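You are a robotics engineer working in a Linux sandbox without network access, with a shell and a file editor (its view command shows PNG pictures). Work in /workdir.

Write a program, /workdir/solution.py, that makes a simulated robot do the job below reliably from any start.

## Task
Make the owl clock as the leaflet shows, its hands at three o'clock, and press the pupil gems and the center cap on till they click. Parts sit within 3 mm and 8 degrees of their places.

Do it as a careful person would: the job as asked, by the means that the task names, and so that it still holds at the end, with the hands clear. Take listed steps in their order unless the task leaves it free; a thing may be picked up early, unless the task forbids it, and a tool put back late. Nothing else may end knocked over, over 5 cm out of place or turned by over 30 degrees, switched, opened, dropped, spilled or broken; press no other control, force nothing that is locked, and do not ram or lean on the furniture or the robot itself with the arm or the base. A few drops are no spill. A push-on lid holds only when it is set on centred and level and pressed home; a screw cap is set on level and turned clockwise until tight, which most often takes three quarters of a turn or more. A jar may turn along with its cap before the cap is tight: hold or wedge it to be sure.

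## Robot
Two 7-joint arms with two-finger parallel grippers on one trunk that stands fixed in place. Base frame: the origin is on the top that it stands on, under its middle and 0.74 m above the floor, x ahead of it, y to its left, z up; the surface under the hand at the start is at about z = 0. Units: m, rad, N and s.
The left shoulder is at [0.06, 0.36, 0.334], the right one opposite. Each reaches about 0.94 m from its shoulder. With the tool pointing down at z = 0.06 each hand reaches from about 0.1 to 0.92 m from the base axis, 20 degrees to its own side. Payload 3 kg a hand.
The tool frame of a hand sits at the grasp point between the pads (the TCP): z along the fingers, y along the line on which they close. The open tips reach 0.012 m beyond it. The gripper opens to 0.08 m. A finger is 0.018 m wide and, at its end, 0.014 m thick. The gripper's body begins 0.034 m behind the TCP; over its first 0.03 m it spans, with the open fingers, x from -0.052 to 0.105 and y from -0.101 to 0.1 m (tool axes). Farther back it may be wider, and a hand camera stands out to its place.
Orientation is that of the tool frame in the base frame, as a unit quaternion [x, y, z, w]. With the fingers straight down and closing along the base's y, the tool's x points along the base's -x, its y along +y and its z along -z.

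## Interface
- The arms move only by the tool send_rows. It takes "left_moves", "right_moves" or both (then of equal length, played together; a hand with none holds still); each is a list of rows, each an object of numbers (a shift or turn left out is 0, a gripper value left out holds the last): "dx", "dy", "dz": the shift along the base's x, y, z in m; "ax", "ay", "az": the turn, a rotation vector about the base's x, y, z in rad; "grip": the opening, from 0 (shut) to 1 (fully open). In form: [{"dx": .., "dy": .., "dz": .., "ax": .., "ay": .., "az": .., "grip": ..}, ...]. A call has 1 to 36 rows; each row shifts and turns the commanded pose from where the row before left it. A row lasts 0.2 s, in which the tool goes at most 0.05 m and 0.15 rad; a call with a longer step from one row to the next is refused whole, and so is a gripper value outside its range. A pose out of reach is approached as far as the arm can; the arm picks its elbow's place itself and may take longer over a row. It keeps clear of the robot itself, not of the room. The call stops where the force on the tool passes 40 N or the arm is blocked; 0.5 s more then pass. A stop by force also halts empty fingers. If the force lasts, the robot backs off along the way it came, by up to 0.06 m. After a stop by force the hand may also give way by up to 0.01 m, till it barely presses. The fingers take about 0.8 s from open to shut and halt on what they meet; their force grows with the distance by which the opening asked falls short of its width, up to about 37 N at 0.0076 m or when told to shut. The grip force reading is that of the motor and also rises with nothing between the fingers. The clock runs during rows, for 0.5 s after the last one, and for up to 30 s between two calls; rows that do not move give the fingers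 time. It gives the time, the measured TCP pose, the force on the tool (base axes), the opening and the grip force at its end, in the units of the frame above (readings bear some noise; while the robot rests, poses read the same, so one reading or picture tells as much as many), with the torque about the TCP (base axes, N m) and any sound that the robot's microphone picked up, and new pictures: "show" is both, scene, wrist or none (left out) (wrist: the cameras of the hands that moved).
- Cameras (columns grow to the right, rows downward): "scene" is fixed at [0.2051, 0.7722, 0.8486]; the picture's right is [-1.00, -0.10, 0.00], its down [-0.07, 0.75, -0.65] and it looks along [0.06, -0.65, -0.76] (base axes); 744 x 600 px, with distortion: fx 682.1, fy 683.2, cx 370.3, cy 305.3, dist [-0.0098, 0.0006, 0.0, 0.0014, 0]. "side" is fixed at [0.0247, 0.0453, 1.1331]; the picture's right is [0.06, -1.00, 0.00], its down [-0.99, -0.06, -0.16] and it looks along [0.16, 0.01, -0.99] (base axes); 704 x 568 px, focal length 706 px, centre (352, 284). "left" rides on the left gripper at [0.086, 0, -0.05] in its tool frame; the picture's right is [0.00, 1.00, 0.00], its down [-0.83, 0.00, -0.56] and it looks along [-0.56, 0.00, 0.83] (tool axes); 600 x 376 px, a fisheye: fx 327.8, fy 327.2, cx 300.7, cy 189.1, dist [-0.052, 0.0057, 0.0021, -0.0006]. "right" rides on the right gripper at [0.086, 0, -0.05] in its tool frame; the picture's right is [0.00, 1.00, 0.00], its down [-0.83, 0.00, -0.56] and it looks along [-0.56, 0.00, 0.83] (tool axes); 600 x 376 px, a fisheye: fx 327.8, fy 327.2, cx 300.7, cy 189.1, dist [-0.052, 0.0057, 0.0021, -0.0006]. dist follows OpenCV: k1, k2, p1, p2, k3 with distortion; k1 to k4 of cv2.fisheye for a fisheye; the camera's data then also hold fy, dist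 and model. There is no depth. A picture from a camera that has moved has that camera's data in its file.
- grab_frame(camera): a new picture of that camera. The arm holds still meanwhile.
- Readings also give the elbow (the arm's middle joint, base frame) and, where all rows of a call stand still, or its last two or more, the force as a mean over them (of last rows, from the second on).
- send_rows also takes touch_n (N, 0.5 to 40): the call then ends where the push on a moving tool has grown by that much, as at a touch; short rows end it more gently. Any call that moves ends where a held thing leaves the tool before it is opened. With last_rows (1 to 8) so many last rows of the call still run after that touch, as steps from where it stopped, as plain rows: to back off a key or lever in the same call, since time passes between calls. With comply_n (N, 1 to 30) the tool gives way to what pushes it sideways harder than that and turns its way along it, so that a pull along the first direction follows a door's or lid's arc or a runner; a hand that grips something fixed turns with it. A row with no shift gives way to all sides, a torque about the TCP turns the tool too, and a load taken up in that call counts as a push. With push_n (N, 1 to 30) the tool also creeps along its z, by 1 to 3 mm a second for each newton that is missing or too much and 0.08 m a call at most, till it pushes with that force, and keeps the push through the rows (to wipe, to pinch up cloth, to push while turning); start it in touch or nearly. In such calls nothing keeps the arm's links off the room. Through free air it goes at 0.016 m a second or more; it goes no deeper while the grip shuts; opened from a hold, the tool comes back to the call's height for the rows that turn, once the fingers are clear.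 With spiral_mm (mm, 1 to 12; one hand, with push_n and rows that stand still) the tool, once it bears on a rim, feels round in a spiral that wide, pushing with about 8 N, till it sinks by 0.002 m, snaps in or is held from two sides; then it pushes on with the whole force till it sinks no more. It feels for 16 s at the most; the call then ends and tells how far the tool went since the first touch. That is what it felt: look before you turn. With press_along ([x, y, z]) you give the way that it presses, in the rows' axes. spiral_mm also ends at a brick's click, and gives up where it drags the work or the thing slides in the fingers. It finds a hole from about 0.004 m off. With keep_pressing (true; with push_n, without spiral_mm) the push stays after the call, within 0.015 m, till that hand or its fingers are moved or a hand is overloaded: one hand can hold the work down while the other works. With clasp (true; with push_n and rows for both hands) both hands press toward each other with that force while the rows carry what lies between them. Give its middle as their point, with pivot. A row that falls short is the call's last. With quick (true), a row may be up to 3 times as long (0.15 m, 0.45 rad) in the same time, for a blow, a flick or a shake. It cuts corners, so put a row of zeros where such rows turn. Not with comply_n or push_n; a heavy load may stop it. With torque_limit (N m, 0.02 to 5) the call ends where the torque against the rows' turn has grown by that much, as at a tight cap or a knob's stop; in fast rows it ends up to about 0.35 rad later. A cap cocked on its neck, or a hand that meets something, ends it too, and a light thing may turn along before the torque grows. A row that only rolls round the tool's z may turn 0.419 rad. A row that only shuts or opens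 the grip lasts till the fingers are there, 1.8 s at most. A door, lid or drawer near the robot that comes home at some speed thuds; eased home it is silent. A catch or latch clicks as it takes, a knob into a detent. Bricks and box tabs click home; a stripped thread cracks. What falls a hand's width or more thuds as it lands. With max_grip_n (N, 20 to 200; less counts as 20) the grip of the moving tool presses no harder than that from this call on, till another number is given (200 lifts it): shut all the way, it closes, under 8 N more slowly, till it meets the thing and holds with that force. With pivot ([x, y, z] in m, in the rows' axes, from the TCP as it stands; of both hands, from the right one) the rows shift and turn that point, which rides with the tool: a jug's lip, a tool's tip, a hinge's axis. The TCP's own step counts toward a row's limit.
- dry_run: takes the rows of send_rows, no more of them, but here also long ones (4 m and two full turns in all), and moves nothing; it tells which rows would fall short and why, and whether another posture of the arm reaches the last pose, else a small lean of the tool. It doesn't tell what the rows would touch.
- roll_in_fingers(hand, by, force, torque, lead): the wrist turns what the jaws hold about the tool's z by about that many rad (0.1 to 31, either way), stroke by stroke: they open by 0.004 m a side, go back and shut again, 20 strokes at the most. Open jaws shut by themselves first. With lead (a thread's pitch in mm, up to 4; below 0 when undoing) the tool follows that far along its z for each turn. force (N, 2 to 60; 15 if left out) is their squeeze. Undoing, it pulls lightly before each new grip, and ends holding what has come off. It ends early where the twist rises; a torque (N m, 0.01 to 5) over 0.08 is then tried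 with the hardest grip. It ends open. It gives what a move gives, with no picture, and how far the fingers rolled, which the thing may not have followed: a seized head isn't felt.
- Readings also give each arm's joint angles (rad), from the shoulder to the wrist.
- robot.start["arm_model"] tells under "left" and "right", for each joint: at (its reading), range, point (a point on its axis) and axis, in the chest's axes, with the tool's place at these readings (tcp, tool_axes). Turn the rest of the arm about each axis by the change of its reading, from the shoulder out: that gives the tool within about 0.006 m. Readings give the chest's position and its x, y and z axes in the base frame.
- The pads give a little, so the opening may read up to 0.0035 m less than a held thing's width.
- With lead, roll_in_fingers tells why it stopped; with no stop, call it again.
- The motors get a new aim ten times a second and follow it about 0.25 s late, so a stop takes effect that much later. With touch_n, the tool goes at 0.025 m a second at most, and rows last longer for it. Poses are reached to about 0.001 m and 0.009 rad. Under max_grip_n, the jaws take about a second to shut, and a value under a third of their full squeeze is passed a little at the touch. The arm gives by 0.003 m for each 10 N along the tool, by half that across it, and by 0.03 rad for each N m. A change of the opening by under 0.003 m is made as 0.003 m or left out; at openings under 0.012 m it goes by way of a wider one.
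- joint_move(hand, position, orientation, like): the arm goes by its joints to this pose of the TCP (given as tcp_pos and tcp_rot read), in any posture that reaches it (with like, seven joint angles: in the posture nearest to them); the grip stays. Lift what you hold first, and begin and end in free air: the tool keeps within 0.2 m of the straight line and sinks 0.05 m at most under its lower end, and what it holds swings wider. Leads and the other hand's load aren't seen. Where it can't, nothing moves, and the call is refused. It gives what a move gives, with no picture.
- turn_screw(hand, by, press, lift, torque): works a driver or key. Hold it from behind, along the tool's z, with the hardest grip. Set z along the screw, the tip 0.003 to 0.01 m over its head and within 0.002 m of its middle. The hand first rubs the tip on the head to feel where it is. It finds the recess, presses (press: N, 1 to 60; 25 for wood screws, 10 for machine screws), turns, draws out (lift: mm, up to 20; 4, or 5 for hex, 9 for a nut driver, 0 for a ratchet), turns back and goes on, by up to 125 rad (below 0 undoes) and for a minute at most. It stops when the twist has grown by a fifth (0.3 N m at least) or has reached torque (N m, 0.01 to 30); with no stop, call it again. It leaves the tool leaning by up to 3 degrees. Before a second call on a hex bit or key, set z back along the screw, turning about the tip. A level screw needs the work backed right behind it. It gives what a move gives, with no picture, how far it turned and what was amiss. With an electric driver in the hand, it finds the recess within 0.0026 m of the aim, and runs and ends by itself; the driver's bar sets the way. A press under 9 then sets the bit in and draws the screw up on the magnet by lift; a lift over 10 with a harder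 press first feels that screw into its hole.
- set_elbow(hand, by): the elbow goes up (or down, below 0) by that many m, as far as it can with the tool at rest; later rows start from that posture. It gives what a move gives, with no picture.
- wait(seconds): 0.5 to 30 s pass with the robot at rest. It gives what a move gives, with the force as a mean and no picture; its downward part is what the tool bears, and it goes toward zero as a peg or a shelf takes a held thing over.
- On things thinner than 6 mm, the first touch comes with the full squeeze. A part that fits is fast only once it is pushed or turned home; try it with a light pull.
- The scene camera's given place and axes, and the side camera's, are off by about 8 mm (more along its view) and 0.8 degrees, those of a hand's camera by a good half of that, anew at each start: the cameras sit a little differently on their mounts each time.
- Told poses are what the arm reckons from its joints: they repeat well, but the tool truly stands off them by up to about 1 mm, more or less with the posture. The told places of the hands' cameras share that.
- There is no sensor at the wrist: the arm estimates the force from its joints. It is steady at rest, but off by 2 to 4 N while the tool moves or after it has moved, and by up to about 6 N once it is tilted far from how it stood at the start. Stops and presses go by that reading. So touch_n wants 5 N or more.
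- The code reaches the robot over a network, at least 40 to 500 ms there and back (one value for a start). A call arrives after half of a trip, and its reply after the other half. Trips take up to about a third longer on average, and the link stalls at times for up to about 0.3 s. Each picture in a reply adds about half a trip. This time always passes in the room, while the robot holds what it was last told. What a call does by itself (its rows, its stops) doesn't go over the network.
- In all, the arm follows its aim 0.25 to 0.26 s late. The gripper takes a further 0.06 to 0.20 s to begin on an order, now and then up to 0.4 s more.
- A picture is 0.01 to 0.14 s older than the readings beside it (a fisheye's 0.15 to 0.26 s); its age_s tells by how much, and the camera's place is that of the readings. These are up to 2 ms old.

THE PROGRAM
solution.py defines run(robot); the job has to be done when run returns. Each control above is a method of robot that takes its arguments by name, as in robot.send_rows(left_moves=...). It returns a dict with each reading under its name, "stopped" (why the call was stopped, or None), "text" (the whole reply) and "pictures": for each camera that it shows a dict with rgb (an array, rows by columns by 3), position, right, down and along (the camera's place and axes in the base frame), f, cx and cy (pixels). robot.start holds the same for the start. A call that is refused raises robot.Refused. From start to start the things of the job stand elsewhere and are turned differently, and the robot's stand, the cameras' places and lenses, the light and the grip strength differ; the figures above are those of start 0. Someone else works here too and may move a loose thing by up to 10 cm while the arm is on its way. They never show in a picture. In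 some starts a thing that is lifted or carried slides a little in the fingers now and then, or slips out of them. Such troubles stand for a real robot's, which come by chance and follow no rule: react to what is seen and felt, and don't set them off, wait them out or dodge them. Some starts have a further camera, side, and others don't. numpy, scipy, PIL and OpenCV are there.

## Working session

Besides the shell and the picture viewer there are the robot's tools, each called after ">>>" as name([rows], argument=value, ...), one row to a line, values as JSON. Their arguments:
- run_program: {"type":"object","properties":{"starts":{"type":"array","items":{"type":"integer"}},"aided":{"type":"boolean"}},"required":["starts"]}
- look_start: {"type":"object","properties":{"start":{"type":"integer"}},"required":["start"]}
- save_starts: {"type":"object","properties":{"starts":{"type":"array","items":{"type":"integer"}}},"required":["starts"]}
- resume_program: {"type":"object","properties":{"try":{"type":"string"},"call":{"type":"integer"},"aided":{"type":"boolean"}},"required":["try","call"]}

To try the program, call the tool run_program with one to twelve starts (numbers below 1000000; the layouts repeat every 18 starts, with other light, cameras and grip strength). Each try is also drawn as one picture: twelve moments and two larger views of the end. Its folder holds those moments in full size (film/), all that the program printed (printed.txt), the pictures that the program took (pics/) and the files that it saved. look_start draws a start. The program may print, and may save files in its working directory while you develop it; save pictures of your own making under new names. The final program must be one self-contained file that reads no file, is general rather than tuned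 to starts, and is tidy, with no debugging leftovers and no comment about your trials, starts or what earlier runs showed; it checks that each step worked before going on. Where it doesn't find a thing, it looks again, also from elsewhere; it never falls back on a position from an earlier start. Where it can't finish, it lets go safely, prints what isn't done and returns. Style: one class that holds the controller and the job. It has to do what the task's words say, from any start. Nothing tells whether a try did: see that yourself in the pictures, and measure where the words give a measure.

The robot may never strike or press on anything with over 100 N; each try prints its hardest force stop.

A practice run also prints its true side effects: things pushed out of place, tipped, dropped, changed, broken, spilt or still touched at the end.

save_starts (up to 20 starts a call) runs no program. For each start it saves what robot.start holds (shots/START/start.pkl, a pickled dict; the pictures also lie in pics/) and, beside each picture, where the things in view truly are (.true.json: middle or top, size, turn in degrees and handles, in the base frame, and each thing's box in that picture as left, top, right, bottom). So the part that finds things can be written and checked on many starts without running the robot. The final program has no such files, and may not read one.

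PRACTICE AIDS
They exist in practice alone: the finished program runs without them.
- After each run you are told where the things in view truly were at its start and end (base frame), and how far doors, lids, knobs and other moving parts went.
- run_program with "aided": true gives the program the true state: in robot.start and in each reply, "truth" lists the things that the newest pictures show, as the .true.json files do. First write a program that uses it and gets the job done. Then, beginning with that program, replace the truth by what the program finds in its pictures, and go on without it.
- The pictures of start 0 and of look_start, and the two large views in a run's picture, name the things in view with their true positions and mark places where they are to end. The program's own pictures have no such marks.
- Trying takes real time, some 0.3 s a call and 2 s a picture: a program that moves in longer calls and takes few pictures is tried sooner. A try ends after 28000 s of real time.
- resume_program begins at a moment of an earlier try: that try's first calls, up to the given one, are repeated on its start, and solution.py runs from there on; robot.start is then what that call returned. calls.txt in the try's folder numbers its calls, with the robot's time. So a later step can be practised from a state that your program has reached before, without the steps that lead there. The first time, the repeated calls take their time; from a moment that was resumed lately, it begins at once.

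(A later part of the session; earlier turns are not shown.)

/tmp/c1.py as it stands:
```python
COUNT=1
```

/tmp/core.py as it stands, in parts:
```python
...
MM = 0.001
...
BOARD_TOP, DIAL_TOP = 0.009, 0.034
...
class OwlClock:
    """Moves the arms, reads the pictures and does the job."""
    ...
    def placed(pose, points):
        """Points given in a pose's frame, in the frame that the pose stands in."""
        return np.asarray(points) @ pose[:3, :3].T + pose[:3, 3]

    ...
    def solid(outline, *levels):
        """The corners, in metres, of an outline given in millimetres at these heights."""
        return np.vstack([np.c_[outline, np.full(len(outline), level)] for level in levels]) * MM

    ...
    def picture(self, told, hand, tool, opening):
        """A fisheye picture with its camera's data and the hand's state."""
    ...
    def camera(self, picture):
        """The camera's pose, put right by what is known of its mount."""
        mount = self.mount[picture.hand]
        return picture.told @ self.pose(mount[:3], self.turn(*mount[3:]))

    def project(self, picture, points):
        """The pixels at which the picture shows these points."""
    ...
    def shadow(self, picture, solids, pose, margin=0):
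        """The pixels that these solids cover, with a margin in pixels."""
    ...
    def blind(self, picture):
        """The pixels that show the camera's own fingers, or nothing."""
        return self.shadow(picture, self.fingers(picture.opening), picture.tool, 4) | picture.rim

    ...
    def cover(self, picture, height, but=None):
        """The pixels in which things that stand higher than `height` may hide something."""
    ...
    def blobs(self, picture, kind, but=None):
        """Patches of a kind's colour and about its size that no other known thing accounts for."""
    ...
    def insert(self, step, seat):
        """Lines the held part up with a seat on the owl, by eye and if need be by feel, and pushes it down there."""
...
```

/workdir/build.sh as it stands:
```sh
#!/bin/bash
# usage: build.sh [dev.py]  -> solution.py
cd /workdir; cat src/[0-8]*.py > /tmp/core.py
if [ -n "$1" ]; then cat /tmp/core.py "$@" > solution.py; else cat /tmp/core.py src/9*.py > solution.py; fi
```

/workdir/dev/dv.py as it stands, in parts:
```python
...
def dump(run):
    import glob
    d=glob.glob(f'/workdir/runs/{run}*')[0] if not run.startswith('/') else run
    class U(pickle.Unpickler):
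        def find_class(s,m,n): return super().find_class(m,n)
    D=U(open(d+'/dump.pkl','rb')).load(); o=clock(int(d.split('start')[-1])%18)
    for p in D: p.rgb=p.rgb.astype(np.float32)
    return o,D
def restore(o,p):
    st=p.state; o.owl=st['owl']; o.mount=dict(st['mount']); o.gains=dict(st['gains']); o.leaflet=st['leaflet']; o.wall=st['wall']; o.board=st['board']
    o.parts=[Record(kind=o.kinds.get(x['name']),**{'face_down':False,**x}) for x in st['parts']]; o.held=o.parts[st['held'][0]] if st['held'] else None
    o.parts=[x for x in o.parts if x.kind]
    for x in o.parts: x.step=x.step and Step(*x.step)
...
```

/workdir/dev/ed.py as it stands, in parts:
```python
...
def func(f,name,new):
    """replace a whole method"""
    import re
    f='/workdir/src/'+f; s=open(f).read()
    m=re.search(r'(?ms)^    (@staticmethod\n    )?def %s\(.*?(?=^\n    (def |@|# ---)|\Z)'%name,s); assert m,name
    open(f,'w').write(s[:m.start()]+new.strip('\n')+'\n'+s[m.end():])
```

View /tmp/v/a.png

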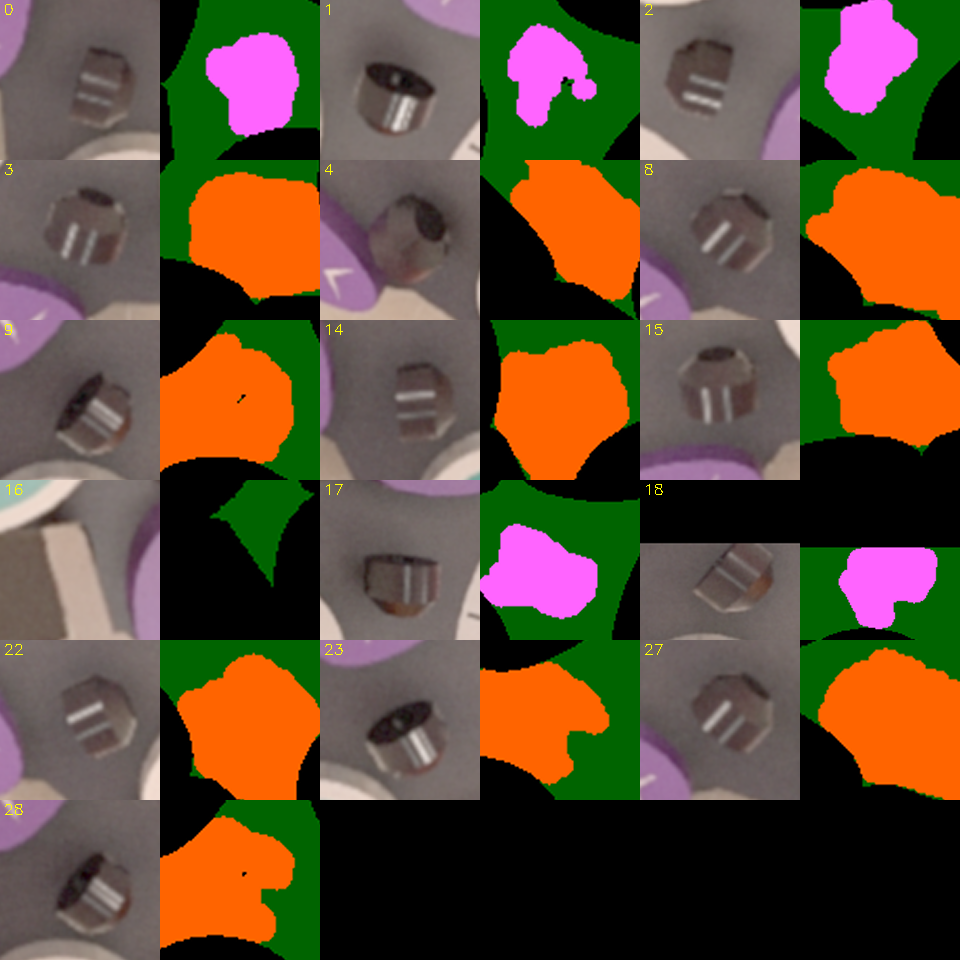

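```bash
cd /workdir && cat > /tmp/a.py <<'E'
import sys; sys.path.insert(0,'/workdir/dev')
from dv import *
def make(win,thr,it,both):
  def gem_cue(self, picture, but):
        cue = self.cue(picture, "dark", picture.rgb)
        darker = cue*0-1
        plate = self.shadow(picture, [solid[solid[:, 2] > -MM] for solid in self.body[0][1]], self.owl)
        taken = self.shadow(picture, self.body[1][1] + self.body[-2][1], self.owl, 3) | self.blind(picture)
        bare = cv2.erode(plate, np.ones((7, 7))) > (taken | self.cover(picture, DIAL_TOP, but))
        size = int(8 * MM * picture.focal[0] / np.linalg.norm(self.camera(picture)[:3, 3] - self.owl[:3, 3])) | 1
        w=bare.astype(np.float32)
        for _ in range(it):
            faint=(cue-cv2.blur(cue*w,(win*size,)*2)/(cv2.blur(w,(win*size,)*2)+1e-4))*bare
            w=(bare&(np.abs(faint)<0.12)).astype(np.float32)+0.05*bare.astype(np.float32)
        if both: faint=np.maximum(faint,-both*faint)
        faint = cv2.morphologyEx(cv2.morphologyEx(faint, cv2.MORPH_CLOSE, np.ones((7, 7))) * bare, cv2.MORPH_OPEN, cv2.getStructuringElement(cv2.MORPH_ELLIPSE, (size, size)))
        darker[bare] = .5/thr * faint[bare]
        return darker, bare
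  return gem_cue
S=[]
for run,g,ns in (('063_start241',[0.3515,-0.069,0.042],range(0,70)),('059_start241',[0.3694,-0.0238,0.043],range(166,259))):
    o,D=dump(run); g=np.array(g)
    for n in ns:
        p=D[n]; restore(o,p); u=o.project(p,g); d=np.linalg.norm(o.camera(p)[:3,3]-g)
        if d<0.33 and 30<u[0]<570 and 30<u[1]<346 and not o.blind(p)[int(u[1]),int(u[0])] and p.by=='look':
            if abs(np.linalg.norm(o.placed(np.linalg.inv(o.owl),g)[:2]-[.066,-.047]))<.006: S.append((p,g,d))
    del D
print(len(S)); G=o.kinds['gem']
for cfg in (None,(4,.2,1,0),(4,.2,3,0),(4,.15,3,0),(3,.15,3,0),(4,.15,3,.5),(3,.12,3,.5),(5,.15,3,.5),(4,.2,3,1)):
    if cfg: OwlClock.gem_cue=make(*cfg)
    hit=0;err=[];false=0
    for p,g,d in S:
        restore(o,p); o.parts=[x for x in o.parts if x.step]
        ray=g-o.camera(p)[:3,3]; ray/=np.linalg.norm(ray)
        bl=[b for b in o.blobs(p,G) if b.place[2]>.03]; e=[np.linalg.norm(b.ray-ray)*d for b in bl]
        if e and min(e)<.008: hit+=1; err.append(min(e))
        false+=sum(x>.008 for x in e)
    print(cfg,hit,false,np.mean(err)*1e3,flush=True)
E
python3 /tmp/a.py 2>&1 | grep -v Warn | head -30
```

```text
44
None 16 5 4.864903203055002
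(4, 0.2, 1, 0) 36 1 4.797363069805185
(4, 0.2, 3, 0) 42 1 4.67437750068114
(4, 0.15, 3, 0) 40 4 4.277438507638457
(3, 0.15, 3, 0) 40 4 4.628361387448984
(4, 0.15, 3, 0.5) 43 1 4.2441420072616545
(3, 0.12, 3, 0.5) 42 2 4.305236422341324
(5, 0.15, 3, 0.5) 41 3 4.0986986704392585
(4, 0.2, 3, 1) 41 2 4.4797501447701364
```

```bash
cd /workdir && cat > /tmp/e.py <<'E'
import sys; sys.path.insert(0,'/workdir/dev')
from ed import *
func('75_find.py','gem_cue','''    def gem_cue(self, picture, but):
        """How much darker each pixel is than its ground, and where the owl's plate is bare.

        The plate is nearly as dark as a gem, so a faint but wide patch counts there, once the gems' turn has come.
        """
        cue = self.cue(picture, "dark", picture.rgb)
        darker = cue - cv2.morphologyEx(cue, cv2.MORPH_OPEN, np.ones((75, 75))) - 0.6
        plate = self.shadow(picture, [solid[solid[:, 2] > -MM] for solid in self.body[0][1]], self.owl)
        taken = self.shadow(picture, self.body[1][1] + self.body[-2][1], self.owl, 3) | self.blind(picture)
        bare = cv2.erode(plate, np.ones((7, 7))) > (taken | self.cover(picture, DIAL_TOP, but))
        bare &= any(part.step and part.name == "teal eye" for part in self.parts)
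        size = int(8 * MM * picture.focal[0] / np.linalg.norm(self.camera(picture)[:3, 3] - self.owl[:3, 3])) | 1
        faint, window = np.zeros_like(cue), (4 * size, 4 * size)
        for _ in range(3):
            weight = bare * np.where(np.abs(faint) < 0.12, 1, 0.05)
            faint = bare * (cue - cv2.blur(cue * weight, window) / (cv2.blur(weight, window) + 1e-4))
        faint = bare * cv2.morphologyEx(faint, cv2.MORPH_CLOSE, np.ones((7, 7)))
        wide = cv2.morphologyEx(faint, cv2.MORPH_OPEN, cv2.getStructuringElement(cv2.MORPH_ELLIPSE, (size, size)))
        return np.where(bare, 2.5 * wide, darker), bare
''')
E
python3 /tmp/e.py; awk 'length>120{print FILENAME": "FNR" "length}' src/*.py; sed -i 's/^for cfg in .*/for cfg in (None,):/' /tmp/a.py; python3 /tmp/a.py; python3 dev/resume.py 059_start241 122 /tmp/c1.py
```

```text
44
None 42 1 4.675461903724672
```

>>> resume_program(try="059_start241", call=546)

```text
start 241: the program ran to its end; ended at 881 s after 100 calls; force stops 0; side effects: none; picture: runs/064_start241/film.png
truly, at the start (base frame, m): owl clock body middle [0.325, -0.02, 0.036], turned -90.0 degrees; owl wing middle [0.379, 0.315, 0.013], turned 158.0 degrees; yellow eye disc middle [0.448, -0.215, 0.014], turned 29.0 degrees; owl foot middle [0.235, 0.276, 0.014], turned -142.0 degrees; owl wing middle [0.338, -0.336, 0.014], turned 106.0 degrees; teal eye disc middle [0.371, 0.144, 0.014], turned 154.0 degrees; owl foot middle [0.166, 0.231, 0.014], turned -33.0 degrees; owl beak middle [0.408, -0.141, 0.014], turned 93.0 degrees; hour hand middle [0.154, -0.147, 0.01], turned 64.0 degrees; minute hand middle [0.171, -0.24, 0.014], turned 17.0 degrees; pupil gem middle [0.295, 0.143, 0.016], turned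 147.0 degrees; pupil gem middle [0.31, 0.18, 0.016], turned -90.0 degrees; center cap middle [0.32, -0.225, 0.016], turned -90.0 degrees; owl clock leaflet middle [0.595, -0.02, 0.133], turned -90.0 degrees; beige project board middle [0.325, -0.02, 0.005], turned -90.0 degrees
truly, at the end (base frame, m): owl clock body middle [0.325, -0.022, 0.036], turned -91.0 degrees; owl wing middle [0.301, 0.054, 0.039], turned -93.0 degrees; yellow eye disc middle [0.4, 0.012, 0.039], turned 97.0 degrees; owl foot middle [0.213, -0.05, 0.039], turned -91.0 degrees; owl wing middle [0.299, -0.096, 0.039], turned -89.0 degrees; teal eye disc middle [0.399, -0.056, 0.039], turned -82.0 degrees; owl foot middle [0.214, 0.01, 0.039], turned -91.0 degrees; owl beak middle [0.362, -0.022, 0.039], turned -90.0 degrees; hour hand middle [0.153, -0.147, 0.01], turned 64.0 degrees; minute hand middle [0.171, -0.24, 0.014], turned 17.0 degrees; pupil gem middle [0.399, 0.012, 0.05], turned 94.0 degrees; pupil gem middle [0.399, -0.056, 0.05], turned 127.0 degrees; center cap middle [0.32, -0.225, 0.016], turned -90.0 degrees; beige project board middle [0.325, -0.02, 0.005], turned -90.0 degrees; owl clock leaflet middle [0.595, -0.02, 0.133], turned -90.0 degrees
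```

```bash
cd /workdir && ./build.sh && grep -v 'fit keep\|  send\|RECOG\|fit pick\|fit insert' runs/$(ls runs | tail -1)/log.txt | cut -c1-170 | head -50
```

```text
 744 #9  INSPECT gem[351.7 -69.6  43. ] h73 l90 TILTED -> True
 744 #9  PLAN gem[351.7 -69.6  43. ] h73 l90 TILTED -> None
 744 #9  MAKE_ROOM .. -> False
 756 #15  INSPECT gem[351.4 -69.3  42.9] h73 l90 TILTED -> True
 756 #15  PLAN gem[351.4 -69.3  42.9] h73 l90 TILTED -> None
 756 #15  MAKE_ROOM .. -> False
 780 #28  INSPECT gem[351.6 -69.6  43.1] h-109 l90 TILTED -> True
 780 #28  PLAN gem[351.6 -69.6  43.1] h-109 l90 TILTED -> way(right False tot2.2 g2.1 w18 at[353. -66.  54.] z[-0.21, -0.61, -0.76] yaw71)
 813 #49  PICK gem[351.2 -68.5  39.5] h21 l90 TILTED -> True
 819 #53    fit follow_hold dark [12] s0.61 n30 [-0.  0.  0.] [-0. -0.  0.]
 829 #60   WIPE_OFF right -> None
 829 #60  LAY gem -> None
 839 #67  INSPECT gem[331.2 120.4   8.9] h158 l0 -> True
 839 #67  PLAN gem[331.2 120.4   8.9] h158 l0 -> way(right True tot0.0 g0.0 w18 at[331. 120.  23.] z[0.0, 0.0, -1.0] yaw68)
 858 #83  PICK gem[331.3 119.8   9. ] h158 l0 -> True
 862 #87     fit follow_hold dark [19] s0.96 n53 [-0. -0. -0.] [-0.  0.  0.]
 864 #90     fit follow_hold dark [20] s1.00 n55 [-0. -0. -0.] [-0.  0.  0.]
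 867 #93    REPLY send_rows stopped in row 3 (right hand): the force on the tool changed by as much as was asked; the  
 872 #95    REPLY send_rows  snap
 875 #95   INSERT gem -> True
 879 #98   FELL right [0.702, 0.194, 0.028, 2.55, -0.01, 0.401, 0.744] [-1.236, -0.6, 0.031, 2.599, 0.021, 1.141, -1.592] room 70 time_s: 879.3 / left_tcp_pos: [0.1911, 0
 879 #98  PUT_ON gem -> True
 880 #100   fit seated owl [21] s0.99 n255 [ 0.5 -0.6  0. ] [ 0.1  0.  -0.3]
 880 #100   fit seated dark [21] s0.84 n61 [-0.   0.  -0.4] [-0.   0.1 -0. ]
 880 #100  SEATED gem[397.8 -55.5  42.7] h90 l0 -> True
 880 #100 DO_STEP gem -> True
 880 #100 SET_TIME -> None
```

```bash
cd /workdir; rm -rf /tmp/src_064; cp -r src /tmp/src_064; cat src/40_geom.py src/99_run.py; python3 -m pyflakes solution.py 2>&1 | head; awk 'length>120' solution.py | wc -l; grep -n 'open(\|pickle\|import ' solution.py
```

```text
    # ------------------------------------------------------------------ poses

    @staticmethod
    def pose(place=(0, 0, 0), axes=np.eye(3)):
        """The 4 x 4 pose with this origin and these axes."""
        pose = np.eye(4)
        pose[:3, :3], pose[:3, 3] = axes, place
        return pose

    @staticmethod
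    def turn(x=0.0, y=0.0, z=0.0):
        return Rotation.from_rotvec([x, y, z]).as_matrix()

    @staticmethod
    def placed(pose, points):
        """Points given in a pose's frame, in the frame that the pose stands in."""
        return np.asarray(points) @ pose[:3, :3].T + pose[:3, 3]

    @staticmethod
    def heading(pose):
        return np.arctan2(pose[1, 0], pose[0, 0])

    @staticmethod
    def lean(pose):
        return np.arccos(np.clip(pose[2, 2], -1, 1))

    def moved(self, pose, shift, turn=(0, 0, 0)):
        """The pose shifted along, and turned on the spot about, the base's axes."""
        return self.pose(pose[:3, 3] + shift, self.turn(*turn) @ pose[:3, :3])

    def laid(self, pose, level):
        """The pose brought to a level, and to lie flat."""
        return self.pose([*pose[:2, 3], level], self.turn(z=self.heading(pose)))

    @staticmethod
    def offset(start, end):
        """The shift and the turn, in base axes, that lead from one pose to another."""
        return np.r_[end[:3, 3] - start[:3, 3], Rotation.from_matrix(end[:3, :3] @ start[:3, :3].T).as_rotvec()]


def run(robot):
    OwlClock(robot).build()
python3.13: No module named pyflakes
0
2:from collections import namedtuple
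3:from types import SimpleNamespace as Record
5:import cv2
6:import numpy as np
7:from scipy.sparse.csgraph import shortest_path
8:from scipy.spatial.transform import Rotation
```

>>> run_program(starts=[250,251,252,253,254,255,256,257,258,259,260,261])

```text
start 250: the program ran to its end; ended at 820 s after 649 calls; force stops 0; side effects: none; picture: runs/065_start250/film.png
truly, at the start (base frame, m): owl clock body middle [0.325, -0.07, 0.036], turned -90.0 degrees; owl wing middle [0.315, 0.242, 0.014], turned -119.0 degrees; yellow eye disc middle [0.4, -0.245, 0.014], turned -90.0 degrees; owl foot middle [0.253, 0.096, 0.014], turned -118.0 degrees; owl wing middle [0.416, -0.326, 0.014], turned -85.0 degrees; teal eye disc middle [0.383, 0.134, 0.014], turned -12.0 degrees; owl foot middle [0.182, 0.235, 0.014], turned -5.0 degrees; owl beak middle [0.343, -0.216, 0.014], turned -93.0 degrees; hour hand middle [0.264, -0.213, 0.014], turned 0.0 degrees; minute hand middle [0.21, -0.322, 0.014], turned -48.0 degrees; pupil gem middle [0.31, 0.075, 0.016], turned -90.0 degrees; pupil gem middle [0.295, 0.113, 0.016], turned 1.0 degrees; center cap middle [0.32, -0.275, 0.016], turned -90.0 degrees; owl clock leaflet middle [0.595, -0.07, 0.133], turned -90.0 degrees; beige project board middle [0.325, -0.07, 0.005], turned -90.0 degrees
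truly, at the end (base frame, m): owl clock body middle [0.327, -0.07, 0.036], turned -89.0 degrees; owl wing middle [0.301, 0.006, 0.039], turned -91.0 degrees; yellow eye disc middle [0.401, -0.035, 0.039], turned -25.0 degrees; owl foot middle [0.215, -0.041, 0.039], turned -88.0 degrees; owl wing middle [0.303, -0.145, 0.039], turned -88.0 degrees; teal eye disc middle [0.401, -0.103, 0.039], turned -28.0 degrees; owl foot middle [0.216, -0.1, 0.039], turned -89.0 degrees; owl beak middle [0.364, -0.069, 0.039], turned -89.0 degrees; hour hand middle [0.293, -0.08, 0.04], turned -180.0 degrees; minute hand middle [0.31, -0.07, 0.049], turned -90.0 degrees; pupil gem middle [0.401, -0.034, 0.05], turned -30.0 degrees; pupil gem middle [0.402, -0.102, 0.05], turned -90.0 degrees; center cap middle [0.292, -0.07, 0.061], turned 172.0 degrees
The owl clock is made.

start 251: the program ran to its end; ended at 919 s after 681 calls; force stops 0; side effects: none; picture: runs/065_start251/film.png
truly, at the start (base frame, m): owl clock body middle [0.325, 0.08, 0.036], turned -90.0 degrees; owl wing middle [0.359, 0.411, 0.013], turned 13.0 degrees; yellow eye disc middle [0.431, -0.114, 0.014], turned -14.0 degrees; owl foot middle [0.082, 0.186, 0.005], turned 98.0 degrees; owl wing middle [0.384, -0.218, 0.014], turned -62.0 degrees; teal eye disc middle [0.4, 0.255, 0.014], turned -90.0 degrees; owl foot middle [0.251, 0.33, 0.014], turned -52.0 degrees; owl beak middle [0.319, -0.07, 0.014], turned -70.0 degrees; hour hand middle [0.229, -0.076, 0.014], turned -21.0 degrees; minute hand middle [0.279, -0.269, 0.006], turned 170.0 degrees; pupil gem middle [0.31, 0.225, 0.016], turned -90.0 degrees; pupil gem middle [0.31, 0.28, 0.016], turned -90.0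 degrees; center cap middle [0.32, -0.125, 0.016], turned -90.0 degrees; owl clock leaflet middle [0.595, 0.08, 0.133], turned -90.0 degrees; beige project board middle [0.325, 0.08, 0.005], turned -90.0 degrees
truly, at the end (base frame, m): owl clock body middle [0.322, 0.08, 0.036], turned -90.0 degrees; owl wing middle [0.298, 0.156, 0.039], turned -92.0 degrees; yellow eye disc middle [0.397, 0.115, 0.039], turned 26.0 degrees; owl foot middle [0.211, 0.111, 0.039], turned -90.0 degrees; owl wing middle [0.298, 0.005, 0.039], turned -88.0 degrees; teal eye disc middle [0.397, 0.046, 0.039], turned 164.0 degrees; owl foot middle [0.211, 0.05, 0.039], turned -90.0 degrees; owl beak middle [0.359, 0.081, 0.039], turned -90.0 degrees; hour hand middle [0.287, 0.07, 0.04], turned 180.0 degrees; minute hand middle [0.305, 0.081, 0.049], turned -90.0 degrees; pupil gem middle [0.397, 0.115, 0.05], turned -162.0 degrees; pupil gem middle [0.397, 0.047, 0.05], turned -22.0 degrees; center cap middle [0.288, 0.081, 0.061], turned -45.0 degrees
The owl clock is made.

start 252: the program ran to its end; ended at 887 s after 592 calls; force stops 0; side effects: none; picture: runs/065_start252/film.png
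truly, at the start (base frame, m): owl clock body middle [0.325, 0.08, 0.036], turned -90.0 degrees; owl wing middle [0.367, 0.422, 0.01], turned 105.0 degrees; yellow eye disc middle [0.408, -0.059, 0.014], turned -165.0 degrees; owl foot middle [0.124, -0.021, 0.005], turned 88.0 degrees; owl wing middle [0.456, -0.223, 0.014], turned -15.0 degrees; teal eye disc middle [0.428, 0.293, 0.014], turned -19.0 degrees; owl foot middle [0.132, 0.124, 0.005], turned 154.0 degrees; owl beak middle [0.319, -0.07, 0.014], turned -70.0 degrees; hour hand middle [0.199, -0.05, 0.014], turned -7.0 degrees; minute hand middle [0.223, -0.159, 0.014], turned 8.0 degrees; pupil gem middle [0.31, 0.225, 0.016], turned -90.0 degrees; pupil gem middle [0.289, 0.262, 0.016], turned -166.0 degrees; center cap middle [0.372, -0.124, 0.016], turned 48.0 degrees; owl clock leaflet middle [0.595, 0.08, 0.133], turned -90.0 degrees; beige project board middle [0.325, 0.08, 0.005], turned -90.0 degrees
truly, at the end (base frame, m): owl clock body middle [0.325, 0.076, 0.036], turned -91.0 degrees; owl wing middle [0.302, 0.153, 0.039], turned -93.0 degrees; yellow eye disc middle [0.401, 0.109, 0.039], turned 134.0 degrees; owl foot middle [0.214, 0.049, 0.039], turned -91.0 degrees; owl wing middle [0.299, 0.002, 0.039], turned -89.0 degrees; teal eye disc middle [0.399, 0.041, 0.039], turned -91.0 degrees; owl foot middle [0.215, 0.11, 0.039], turned -91.0 degrees; owl beak middle [0.362, 0.076, 0.039], turned -91.0 degrees; hour hand middle [0.29, 0.067, 0.04], turned 178.0 degrees; minute hand middle [0.308, 0.077, 0.049], turned -92.0 degrees; pupil gem middle [0.401, 0.109, 0.05], turned -159.0 degrees; pupil gem middle [0.399, 0.041, 0.05], turned -69.0 degrees; center cap middle [0.291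, 0.078, 0.061], turned 106.0 degrees
The owl clock is made.

start 253: the program ran to its end; ended at 858 s after 687 calls; force stops 0; side effects: none; picture: runs/065_start253/film.png
truly, at the start (base frame, m): owl clock body middle [0.325, -0.02, 0.036], turned -90.0 degrees; owl wing middle [0.297, 0.234, 0.014], turned 104.0 degrees; yellow eye disc middle [0.4, -0.195, 0.014], turned -90.0 degrees; owl foot middle [0.127, 0.018, 0.005], turned 95.0 degrees; owl wing middle [0.379, -0.282, 0.014], turned -105.0 degrees; teal eye disc middle [0.4, 0.155, 0.014], turned -90.0 degrees; owl foot middle [0.188, 0.272, 0.014], turned -166.0 degrees; owl beak middle [0.319, -0.17, 0.014], turned -70.0 degrees; hour hand middle [0.153, -0.195, 0.006], turned 85.0 degrees; minute hand middle [0.254, -0.289, 0.014], turned -172.0 degrees; pupil gem middle [0.31, 0.125, 0.016], turned -90.0 degrees; pupil gem middle [0.273, 0.148, 0.016], turned 120.0 degrees; center cap middle [0.348, -0.212, 0.016], turned -173.0 degrees; owl clock leaflet middle [0.595, -0.02, 0.133], turned -90.0 degrees; beige project board middle [0.325, -0.02, 0.005], turned -90.0 degrees
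truly, at the end (base frame, m): owl clock body middle [0.324, -0.02, 0.036], turned -90.0 degrees; owl wing middle [0.3, 0.056, 0.039], turned -92.0 degrees; yellow eye disc middle [0.399, 0.013, 0.039], turned -34.0 degrees; owl foot middle [0.213, 0.011, 0.039], turned -90.0 degrees; owl wing middle [0.299, -0.095, 0.039], turned -88.0 degrees; teal eye disc middle [0.398, -0.054, 0.039], turned -37.0 degrees; owl foot middle [0.213, -0.049, 0.039], turned -90.0 degrees; owl beak middle [0.361, -0.02, 0.039], turned -90.0 degrees; hour hand middle [0.29, -0.03, 0.04], turned 179.0 degrees; minute hand middle [0.308, -0.019, 0.049], turned -88.0 degrees; pupil gem middle [0.399, 0.014, 0.05], turned -160.0 degrees; pupil gem middle [0.399, -0.054, 0.05], turned 45.0 degrees; center cap middle [0.29, -0.02, 0.061], turned -102.0 degrees
The owl clock is made.

start 254: the program ran to its end; ended at 769 s after 598 calls; force stops 0; side effects: none; picture: runs/065_start254/film.png
truly, at the start (base frame, m): owl clock body middle [0.325, -0.02, 0.036], turned -90.0 degrees; owl wing middle [0.41, 0.304, 0.014], turned 81.0 degrees; yellow eye disc middle [0.424, -0.212, 0.014], turned -73.0 degrees; owl foot middle [0.167, 0.212, 0.014], turned 143.0 degrees; owl wing middle [0.298, -0.348, 0.014], turned 53.0 degrees; teal eye disc middle [0.432, 0.159, 0.014], turned -172.0 degrees; owl foot middle [0.159, 0.094, 0.012], turned 19.0 degrees; owl beak middle [0.355, -0.183, 0.014], turned 41.0 degrees; hour hand middle [0.119, -0.113, 0.005], turned -23.0 degrees; minute hand middle [0.212, -0.249, 0.014], turned -113.0 degrees; pupil gem middle [0.285, 0.109, 0.016], turned 163.0 degrees; pupil gem middle [0.305, 0.148, 0.016], turned -166.0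 degrees; center cap middle [0.32, -0.225, 0.016], turned -90.0 degrees; owl clock leaflet middle [0.595, -0.02, 0.133], turned -90.0 degrees
truly, at the end (base frame, m): owl clock body middle [0.323, -0.02, 0.036], turned -91.0 degrees; owl wing middle [0.3, 0.055, 0.039], turned -93.0 degrees; yellow eye disc middle [0.398, 0.013, 0.039], turned -31.0 degrees; owl foot middle [0.212, 0.012, 0.039], turned -91.0 degrees; owl wing middle [0.297, -0.095, 0.039], turned -89.0 degrees; teal eye disc middle [0.397, -0.055, 0.039], turned 125.0 degrees; owl foot middle [0.212, -0.049, 0.039], turned -90.0 degrees; owl beak middle [0.36, -0.021, 0.039], turned -91.0 degrees; hour hand middle [0.288, -0.03, 0.04], turned 178.0 degrees; minute hand middle [0.306, -0.02, 0.049], turned -92.0 degrees; pupil gem middle [0.398, 0.013, 0.05], turned 99.0 degrees; pupil gem middle [0.397, -0.055, 0.05], turned 124.0 degrees; center cap middle [0.289, -0.02, 0.061], turned -44.0 degrees
The owl clock is made.

start 255: the program ran to its end; ended at 722 s after 583 calls; force stops 0; side effects: none; picture: runs/065_start255/film.png
truly, at the start (base frame, m): owl clock body middle [0.325, -0.02, 0.036], turned -90.0 degrees; owl wing middle [0.288, 0.295, 0.014], turned 133.0 degrees; yellow eye disc middle [0.395, -0.177, 0.014], turned -85.0 degrees; owl foot middle [0.166, -0.074, 0.014], turned -21.0 degrees; owl wing middle [0.422, -0.324, 0.014], turned -171.0 degrees; teal eye disc middle [0.442, 0.173, 0.014], turned 99.0 degrees; owl foot middle [0.261, 0.212, 0.014], turned 134.0 degrees; owl beak middle [0.319, -0.17, 0.014], turned -70.0 degrees; hour hand middle [0.223, -0.14, 0.014], turned -108.0 degrees; minute hand middle [0.245, -0.309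, 0.014], turned -13.0 degrees; pupil gem middle [0.29, 0.121, 0.016], turned -76.0 degrees; pupil gem middle [0.31, 0.18, 0.016], turned -90.0 degrees; center cap middle [0.375, -0.234, 0.016], turned 45.0 degrees; owl clock leaflet middle [0.599, 0.059, 0.133], turned -90.0 degrees; beige project board middle [0.325, -0.02, 0.005], turned -90.0 degrees
truly, at the end (base frame, m): owl clock body middle [0.324, -0.021, 0.036], turned -90.0 degrees; owl wing middle [0.3, 0.055, 0.039], turned -92.0 degrees; yellow eye disc middle [0.398, 0.013, 0.039], turned -20.0 degrees; owl foot middle [0.213, 0.011, 0.039], turned -90.0 degrees; owl wing middle [0.299, -0.096, 0.039], turned -88.0 degrees; teal eye disc middle [0.398, -0.054, 0.039], turned 29.0 degrees; owl foot middle [0.212, -0.05, 0.039], turned -90.0 degrees; owl beak middle [0.36, -0.02, 0.039], turned -91.0 degrees; hour hand middle [0.29, -0.031, 0.04], turned -180.0 degrees; minute hand middle [0.307, -0.02, 0.049], turned -90.0 degrees; pupil gem middle [0.398, 0.013, 0.05], turned -137.0 degrees; pupil gem middle [0.398, -0.055, 0.05], turned -159.0 degrees; center cap middle [0.289, -0.02, 0.061], turned 113.0 degrees
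The owl clock is made.

start 256: the program ran to its end; ended at 820 s after 668 calls; force stops 0; side effects: none; picture: runs/065_start256/film.png
truly, at the start (base frame, m): owl clock body middle [0.325, -0.02, 0.036], turned -90.0 degrees; owl wing middle [0.382, 0.271, 0.014], turned -48.0 degrees; yellow eye disc middle [0.43, -0.177, 0.014], turned 34.0 degrees; owl foot middle [0.162, -0.124, 0.013], turned -169.0 degrees; owl wing middle [0.374, -0.35, 0.014], turned 171.0 degrees; teal eye disc middle [0.375, 0.12, 0.014], turned -65.0 degrees; owl foot middle [0.199, 0.189, 0.014], turned -123.0 degrees; owl beak middle [0.319, -0.17, 0.014], turned -70.0 degrees; hour hand middle [0.206, -0.166, 0.014], turned -98.0 degrees; minute hand middle [0.172, -0.223, 0.014], turned 173.0 degrees; pupil gem middle [0.276, 0.098, 0.016], turned -41.0 degrees; pupil gem middle [0.311, 0.134, 0.016], turned 86.0 degrees; center cap middle [0.32, -0.225, 0.016], turned -90.0 degrees; owl clock leaflet middle [0.595, -0.02, 0.133], turned -90.0 degrees; beige project board middle [0.325, -0.02, 0.005], turned -90.0 degrees
truly, at the end (base frame, m): owl clock body middle [0.322, -0.021, 0.036], turned -91.0 degrees; owl wing middle [0.299, 0.055, 0.039], turned -93.0 degrees; yellow eye disc middle [0.397, 0.013, 0.039], turned 68.0 degrees; owl foot middle [0.21, -0.05, 0.039], turned -90.0 degrees; owl wing middle [0.297, -0.096, 0.039], turned -88.0 degrees; teal eye disc middle [0.396, -0.055, 0.039], turned -77.0 degrees; owl foot middle [0.211, 0.01, 0.039], turned -91.0 degrees; owl beak middle [0.359, -0.021, 0.039], turned -91.0 degrees; hour hand middle [0.288, -0.031, 0.04], turned 180.0 degrees; minute hand middle [0.305, -0.02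, 0.049], turned -90.0 degrees; pupil gem middle [0.396, -0.055, 0.05], turned -111.0 degrees; pupil gem middle [0.397, 0.013, 0.05], turned 21.0 degrees; center cap middle [0.288, -0.02, 0.061], turned -30.0 degrees
The owl clock is made.

start 257: the program ran to its end; ended at 803 s after 635 calls; force stops 0; side effects: none; picture: runs/065_start257/film.png
truly, at the start (base frame, m): owl clock body middle [0.325, 0.08, 0.036], turned -90.0 degrees; owl wing middle [0.439, 0.335, 0.014], turned 89.0 degrees; yellow eye disc middle [0.429, -0.072, 0.014], turned 125.0 degrees; owl foot middle [0.035, 0.223, 0.005], turned -54.0 degrees; owl wing middle [0.377, -0.233, 0.014], turned -157.0 degrees; teal eye disc middle [0.424, 0.256, 0.014], turned -7.0 degrees; owl foot middle [0.138, 0.24, 0.005], turned -41.0 degrees; owl beak middle [0.362, -0.115, 0.014], turned 178.0 degrees; hour hand middle [0.178, -0.049, 0.014], turned 102.0 degrees; minute hand middle [0.153, -0.135, 0.01], turned 50.0 degrees; pupil gem middle [0.31, 0.225, 0.016], turned -90.0 degrees; pupil gem middle [0.272, 0.269, 0.016], turned 77.0 degrees; center cap middle [0.32, -0.125, 0.016], turned -90.0 degrees; owl clock leaflet middle [0.596, 0.064, 0.133], turned -90.0 degrees; beige project board middle [0.325, 0.08, 0.005], turned -90.0 degrees
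truly, at the end (base frame, m): owl clock body middle [0.323, 0.08, 0.036], turned -89.0 degrees; owl wing middle [0.298, 0.155, 0.039], turned -91.0 degrees; yellow eye disc middle [0.397, 0.115, 0.039], turned 160.0 degrees; owl foot middle [0.212, 0.05, 0.039], turned -89.0 degrees; owl wing middle [0.299, 0.004, 0.039], turned -87.0 degrees; teal eye disc middle [0.398, 0.047, 0.039], turned -23.0 degrees; owl foot middle [0.211, 0.11, 0.039], turned -89.0 degrees; owl beak middle [0.36, 0.08, 0.039], turned -90.0 degrees; hour hand middle [0.289, 0.069, 0.04], turned -179.0 degrees; minute hand middle [0.305, 0.08, 0.049], turned -89.0 degrees; pupil gem middle [0.397, 0.115, 0.05], turned -167.0 degrees; pupil gem middle [0.398, 0.047, 0.05], turned 157.0 degrees; center cap middle [0.288, 0.08, 0.061], turned 21.0 degrees
The owl clock is made.

start 258: the program ran to its end; ended at 1087 s after 707 calls; force stops 0; side effects: none; picture: runs/065_start258/film.png
truly, at the start (base frame, m): owl clock body middle [0.325, -0.02, 0.036], turned -90.0 degrees; owl wing middle [0.337, 0.29, 0.014], turned 0.0 degrees; yellow eye disc middle [0.435, -0.222, 0.014], turned -13.0 degrees; owl foot middle [0.246, 0.315, 0.012], turned -162.0 degrees; owl wing middle [0.416, -0.35, 0.014], turned -26.0 degrees; teal eye disc middle [0.405, 0.186, 0.014], turned 83.0 degrees; owl foot middle [0.174, 0.247, 0.014], turned 30.0 degrees; owl beak middle [0.319, -0.17, 0.014], turned -70.0 degrees; hour hand middle [0.127, -0.138, 0.005], turned -124.0 degrees; minute hand middle [0.08, -0.247, 0.005], turned 117.0 degrees; pupil gem middle [0.305, 0.099, 0.016], turned -19.0 degrees; pupil gem middle [0.274, 0.159, 0.016], turned 126.0 degrees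; center cap middle [0.336, -0.233, 0.016], turned -49.0 degrees; owl clock leaflet middle [0.595, -0.02, 0.133], turned -90.0 degrees
truly, at the end (base frame, m): owl clock body middle [0.325, -0.021, 0.036], turned -89.0 degrees; owl wing middle [0.3, 0.054, 0.039], turned -91.0 degrees; yellow eye disc middle [0.399, 0.014, 0.039], turned 7.0 degrees; owl foot middle [0.214, -0.053, 0.039], turned -89.0 degrees; owl wing middle [0.302, -0.097, 0.039], turned -87.0 degrees; teal eye disc middle [0.4, -0.054, 0.039], turned 10.0 degrees; owl foot middle [0.214, 0.007, 0.039], turned -89.0 degrees; owl beak middle [0.361, -0.021, 0.039], turned -89.0 degrees; hour hand middle [0.291, -0.032, 0.04], turned -180.0 degrees; minute hand middle [0.308, -0.021, 0.049], turned -88.0 degrees; pupil gem middle [0.399, 0.014, 0.05], turned 52.0 degrees; pupil gem middle [0.4, -0.054, 0.05], turned 69.0 degrees; center cap middle [0.29, -0.021, 0.061], turned 23.0 degrees
The owl clock is made.

start 259: the program ran to its end; ended at 880 s after 699 calls; force stops 0; side effects: none; picture: runs/065_start259/film.png
truly, at the start (base frame, m): owl clock body middle [0.325, -0.02, 0.036], turned -90.0 degrees; owl wing middle [0.379, 0.315, 0.013], turned 158.0 degrees; yellow eye disc middle [0.448, -0.215, 0.014], turned 29.0 degrees; owl foot middle [0.235, 0.276, 0.014], turned -142.0 degrees; owl wing middle [0.338, -0.336, 0.014], turned 106.0 degrees; teal eye disc middle [0.371, 0.144, 0.014], turned 154.0 degrees; owl foot middle [0.166, 0.231, 0.014], turned -33.0 degrees; owl beak middle [0.407, -0.141, 0.014], turned 93.0 degrees; hour hand middle [0.154, -0.147, 0.01], turned 64.0 degrees; minute hand middle [0.171, -0.24, 0.014], turned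 17.0 degrees; pupil gem middle [0.295, 0.143, 0.016], turned 147.0 degrees; pupil gem middle [0.31, 0.18, 0.016], turned -90.0 degrees; center cap middle [0.32, -0.225, 0.016], turned -90.0 degrees; owl clock leaflet middle [0.595, -0.02, 0.133], turned -90.0 degrees; beige project board middle [0.325, -0.02, 0.005], turned -90.0 degrees
truly, at the end (base frame, m): owl clock body middle [0.328, -0.024, 0.036], turned -91.0 degrees; owl wing middle [0.304, 0.052, 0.039], turned -93.0 degrees; yellow eye disc middle [0.402, 0.01, 0.039], turned 46.0 degrees; owl foot middle [0.216, -0.051, 0.039], turned -91.0 degrees; owl wing middle [0.301, -0.098, 0.039], turned -89.0 degrees; teal eye disc middle [0.401, -0.059, 0.039], turned 62.0 degrees; owl foot middle [0.217, 0.008, 0.039], turned -90.0 degrees; owl beak middle [0.364, -0.024, 0.039], turned -91.0 degrees; hour hand middle [0.293, -0.033, 0.04], turned 179.0 degrees; minute hand middle [0.311, -0.023, 0.049], turned -91.0 degrees; pupil gem middle [0.403, 0.009, 0.05], turned 110.0 degrees; pupil gem middle [0.401, -0.059, 0.05], turned -146.0 degrees; center cap middle [0.293, -0.023, 0.061], turned -44.0 degrees
The owl clock is made.

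start 260: the program ran to its end; ended at 1035 s after 731 calls; force stops 0; side effects: none; picture: runs/065_start260/film.png
truly, at the start (base frame, m): owl clock body middle [0.325, -0.02, 0.036], turned -90.0 degrees; owl wing middle [0.297, 0.316, 0.013], turned -12.0 degrees; yellow eye disc middle [0.4, -0.195, 0.014], turned -90.0 degrees; owl foot middle [0.129, 0.107, 0.005], turned -78.0 degrees; owl wing middle [0.347, -0.338, 0.014], turned 125.0 degrees; teal eye disc middle [0.414, 0.199, 0.014], turned -63.0 degrees; owl foot middle [0.208, 0.271, 0.014], turned 65.0 degrees; owl beak middle [0.465, -0.172, 0.014], turned 128.0 degrees; hour hand middle [0.152, -0.177, 0.01], turned 72.0 degrees; minute hand middle [0.163, -0.245, 0.013], turned -153.0 degrees; pupil gem middle [0.294, 0.116, 0.016], turned -169.0 degrees; pupil gem middle [0.278, 0.154, 0.016], turned -126.0 degrees; center cap middle [0.32, -0.225, 0.016], turned -90.0 degrees; owl clock leaflet middle [0.599, -0.025, 0.133], turned -90.0 degrees; beige project board middle [0.325, -0.02, 0.005], turned -90.0 degrees
truly, at the end (base frame, m): owl clock body middle [0.323, -0.018, 0.036], turned -88.0 degrees; owl wing middle [0.297, 0.056, 0.039], turned -90.0 degrees; yellow eye disc middle [0.397, 0.018, 0.039], turned -22.0 degrees; owl foot middle [0.211, 0.009, 0.039], turned -88.0 degrees; owl wing middle [0.301, -0.094, 0.039], turned -86.0 degrees; teal eye disc middle [0.399, -0.05, 0.039], turned -88.0 degrees; owl foot middle [0.213, -0.051, 0.039], turned -88.0 degrees; owl beak middle [0.36, -0.017, 0.039], turned -88.0 degrees; hour hand middle [0.289, -0.029, 0.04], turned -179.0 degrees; minute hand middle [0.307, -0.019, 0.049], turned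 -90.0 degrees; pupil gem middle [0.396, 0.019, 0.05], turned 131.0 degrees; pupil gem middle [0.399, -0.049, 0.05], turned 142.0 degrees; center cap middle [0.289, -0.019, 0.061], turned -24.0 degrees
The owl clock is made.

start 261: the program ran to its end; ended at 775 s after 638 calls; force stops 0; side effects: none; picture: runs/065_start261/film.png
truly, at the start (base frame, m): owl clock body middle [0.325, 0.08, 0.036], turned -90.0 degrees; owl wing middle [0.424, 0.394, 0.014], turned -29.0 degrees; yellow eye disc middle [0.394, -0.074, 0.014], turned 6.0 degrees; owl foot middle [0.262, 0.205, 0.014], turned 14.0 degrees; owl wing middle [0.417, -0.181, 0.014], turned -6.0 degrees; teal eye disc middle [0.39, 0.217, 0.014], turned -166.0 degrees; owl foot middle [0.137, 0.205, 0.005], turned 138.0 degrees; owl beak middle [0.319, -0.07, 0.014], turned -70.0 degrees; hour hand middle [0.164, -0.053, 0.014], turned 105.0 degrees; minute hand middle [0.077, -0.094, 0.005], turned 40.0 degrees; pupil gem middle [0.31, 0.225, 0.016], turned -90.0 degrees; pupil gem middle [0.303, 0.304, 0.016], turned 38.0 degrees; center cap middle [0.32, -0.125, 0.016], turned -90.0 degrees; owl clock leaflet middle [0.6, 0.077, 0.133], turned -91.0 degrees; beige project board middle [0.325, 0.08, 0.005], turned -90.0 degrees
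truly, at the end (base frame, m): owl clock body middle [0.323, 0.079, 0.036], turned -90.0 degrees; owl wing middle [0.297, 0.154, 0.039], turned -92.0 degrees; yellow eye disc middle [0.397, 0.114, 0.039], turned 71.0 degrees; owl foot middle [0.211, 0.108, 0.039], turned -90.0 degrees; owl wing middle [0.298, 0.003, 0.039], turned -88.0 degrees; teal eye disc middle [0.397, 0.045, 0.039], turned -116.0 degrees; owl foot middle [0.211, 0.048, 0.039], turned -89.0 degrees; owl beak middle [0.359, 0.079, 0.039], turned -90.0 degrees; hour hand middle [0.288, 0.068, 0.04], turned -179.0 degrees; minute hand middle [0.305, 0.078, 0.049], turned -89.0 degrees; pupil gem middle [0.397, 0.113, 0.05], turned -156.0 degrees; pupil gem middle [0.397, 0.045, 0.05], turned -10.0 degrees; center cap middle [0.288, 0.079, 0.061], turned -65.0 degrees
The owl clock is made.
```

```bash
cd /workdir && cp solution.py /tmp/solution_065.py; cat dev/replay.py | head -40; ls runs/065_start250 runs/065_start250/film; ls runs/065_start250/pics | wc -l; grep -v ' s [a-z_]*$' runs/065_start25*/calls.txt | head
```

```text
"""pictures of a production run, with the tool pose worked out from the camera's"""
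from dv import *
import glob
def pictures(run):
    o=clock(int(run.split('start')[-1])%18); P={}
    st=o.robot.start; off={}
    for h in HANDS:
        p=o.picture(st['pictures'][h],h,o.tool(h),0.08); off[h]=np.linalg.inv(p.told)@p.tool
    for f in sorted(glob.glob(f'/workdir/runs/{run}/pics/*.png')):
        n,h=os.path.basename(f)[:-4].split('_')
        if int(n)==0: continue
        t=json.load(open(f[:-4]+'.json')); t['rgb']=cv2.imread(f)[...,::-1]
        p=o.picture(t,h,None,0.08 if int(n)<85 else 0.03); p.tool=p.told@off[h]; p.n=int(n); P[int(n)]=p
    return o,P
def surveyed(run):
    """plays the survey on the run's pictures"""
    o,P=pictures(run); queue=[P[k] for k in sorted(P)]
    o.look=lambda *a,**k: queue.pop(0)
    print('survey',o.survey(),'next',queue[0].n); del o.look
    return o,P
runs/065_start250:
calls.txt
film
film.png
pics
printed.txt
solution.py

runs/065_start250/film:
00_0s.png
01_41s.png
02_66s.png
03_106s.png
04_151s.png
05_212s.png
06_261s.png
07_364s.png
08_502s.png
09_656s.png
10_728s.png
11_820s.png
294
```

View /workdir/runs/065_start260/film.png

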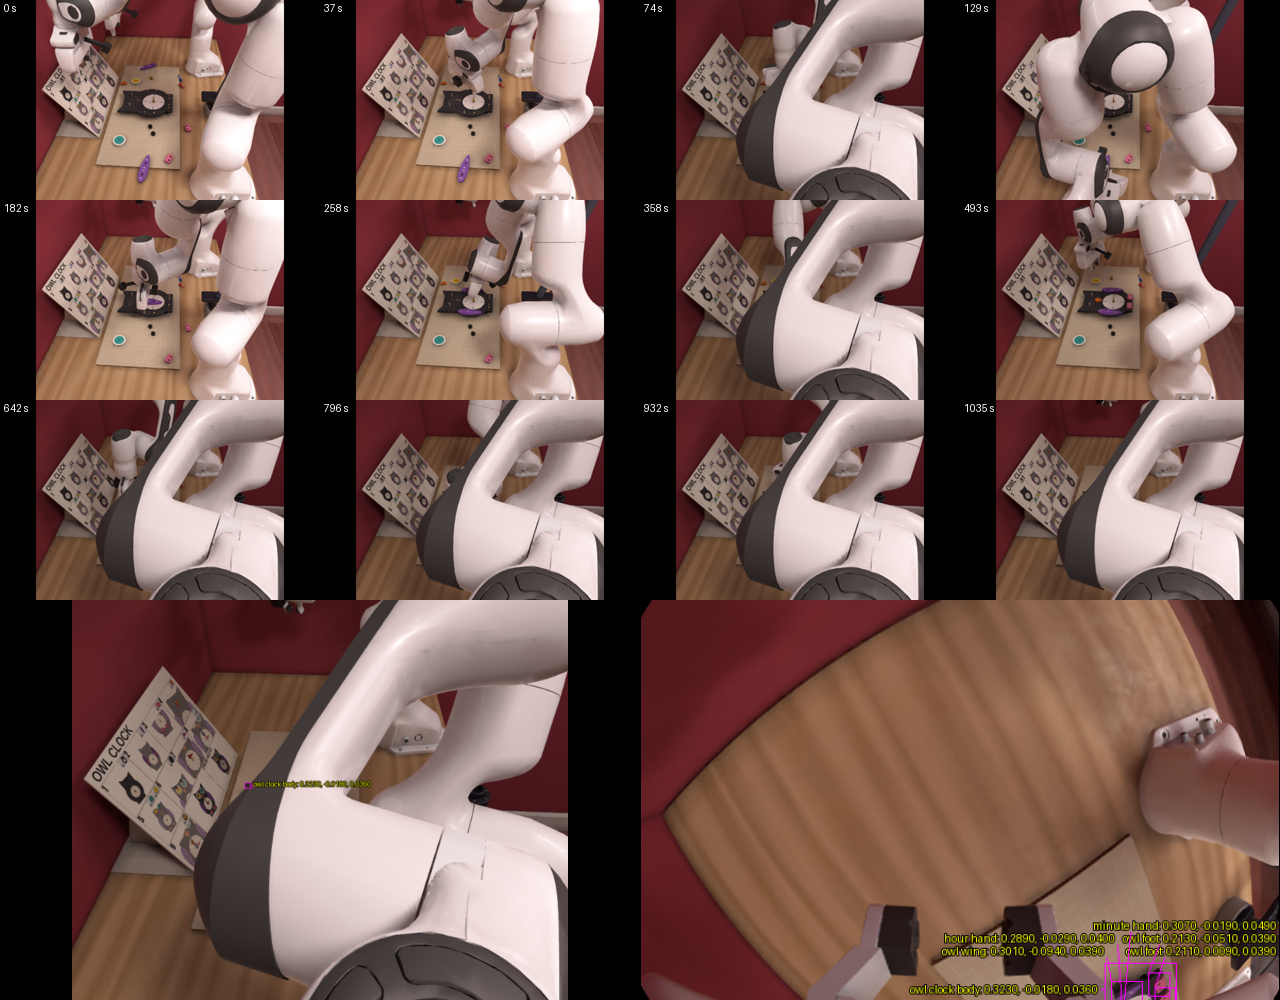

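```bash
cd /workdir && rm -f /tmp/v/a.png && python3 - <<'E'
import cv2,glob,numpy as np
ims=[]
for s in range(250,262):
    f=sorted(glob.glob(f'runs/065_start{s}/pics/*.png'))[-1]; im=cv2.imread(f)[:, 100:500]
    im=(255*(im/255)**0.8).astype(np.uint8); cv2.putText(im,str(s),(4,18),0,.6,(0,255,255),2); ims.append(cv2.resize(im,(340,320)))
cv2.imwrite('/tmp/v/a.png',np.vstack([np.hstack(ims[i:i+4]) for i in (0,4,8)]))
E
for s in $(seq 250 261); do echo -n "$s: $(ls runs/065_start$s/pics/*.png | wc -l)  "; done
```

```text
250: 147  251: 156  252: 140  253: 155  254: 140  255: 137  256: 153  257: 147  258: 159  259: 159  260: 163  261: 147  
```

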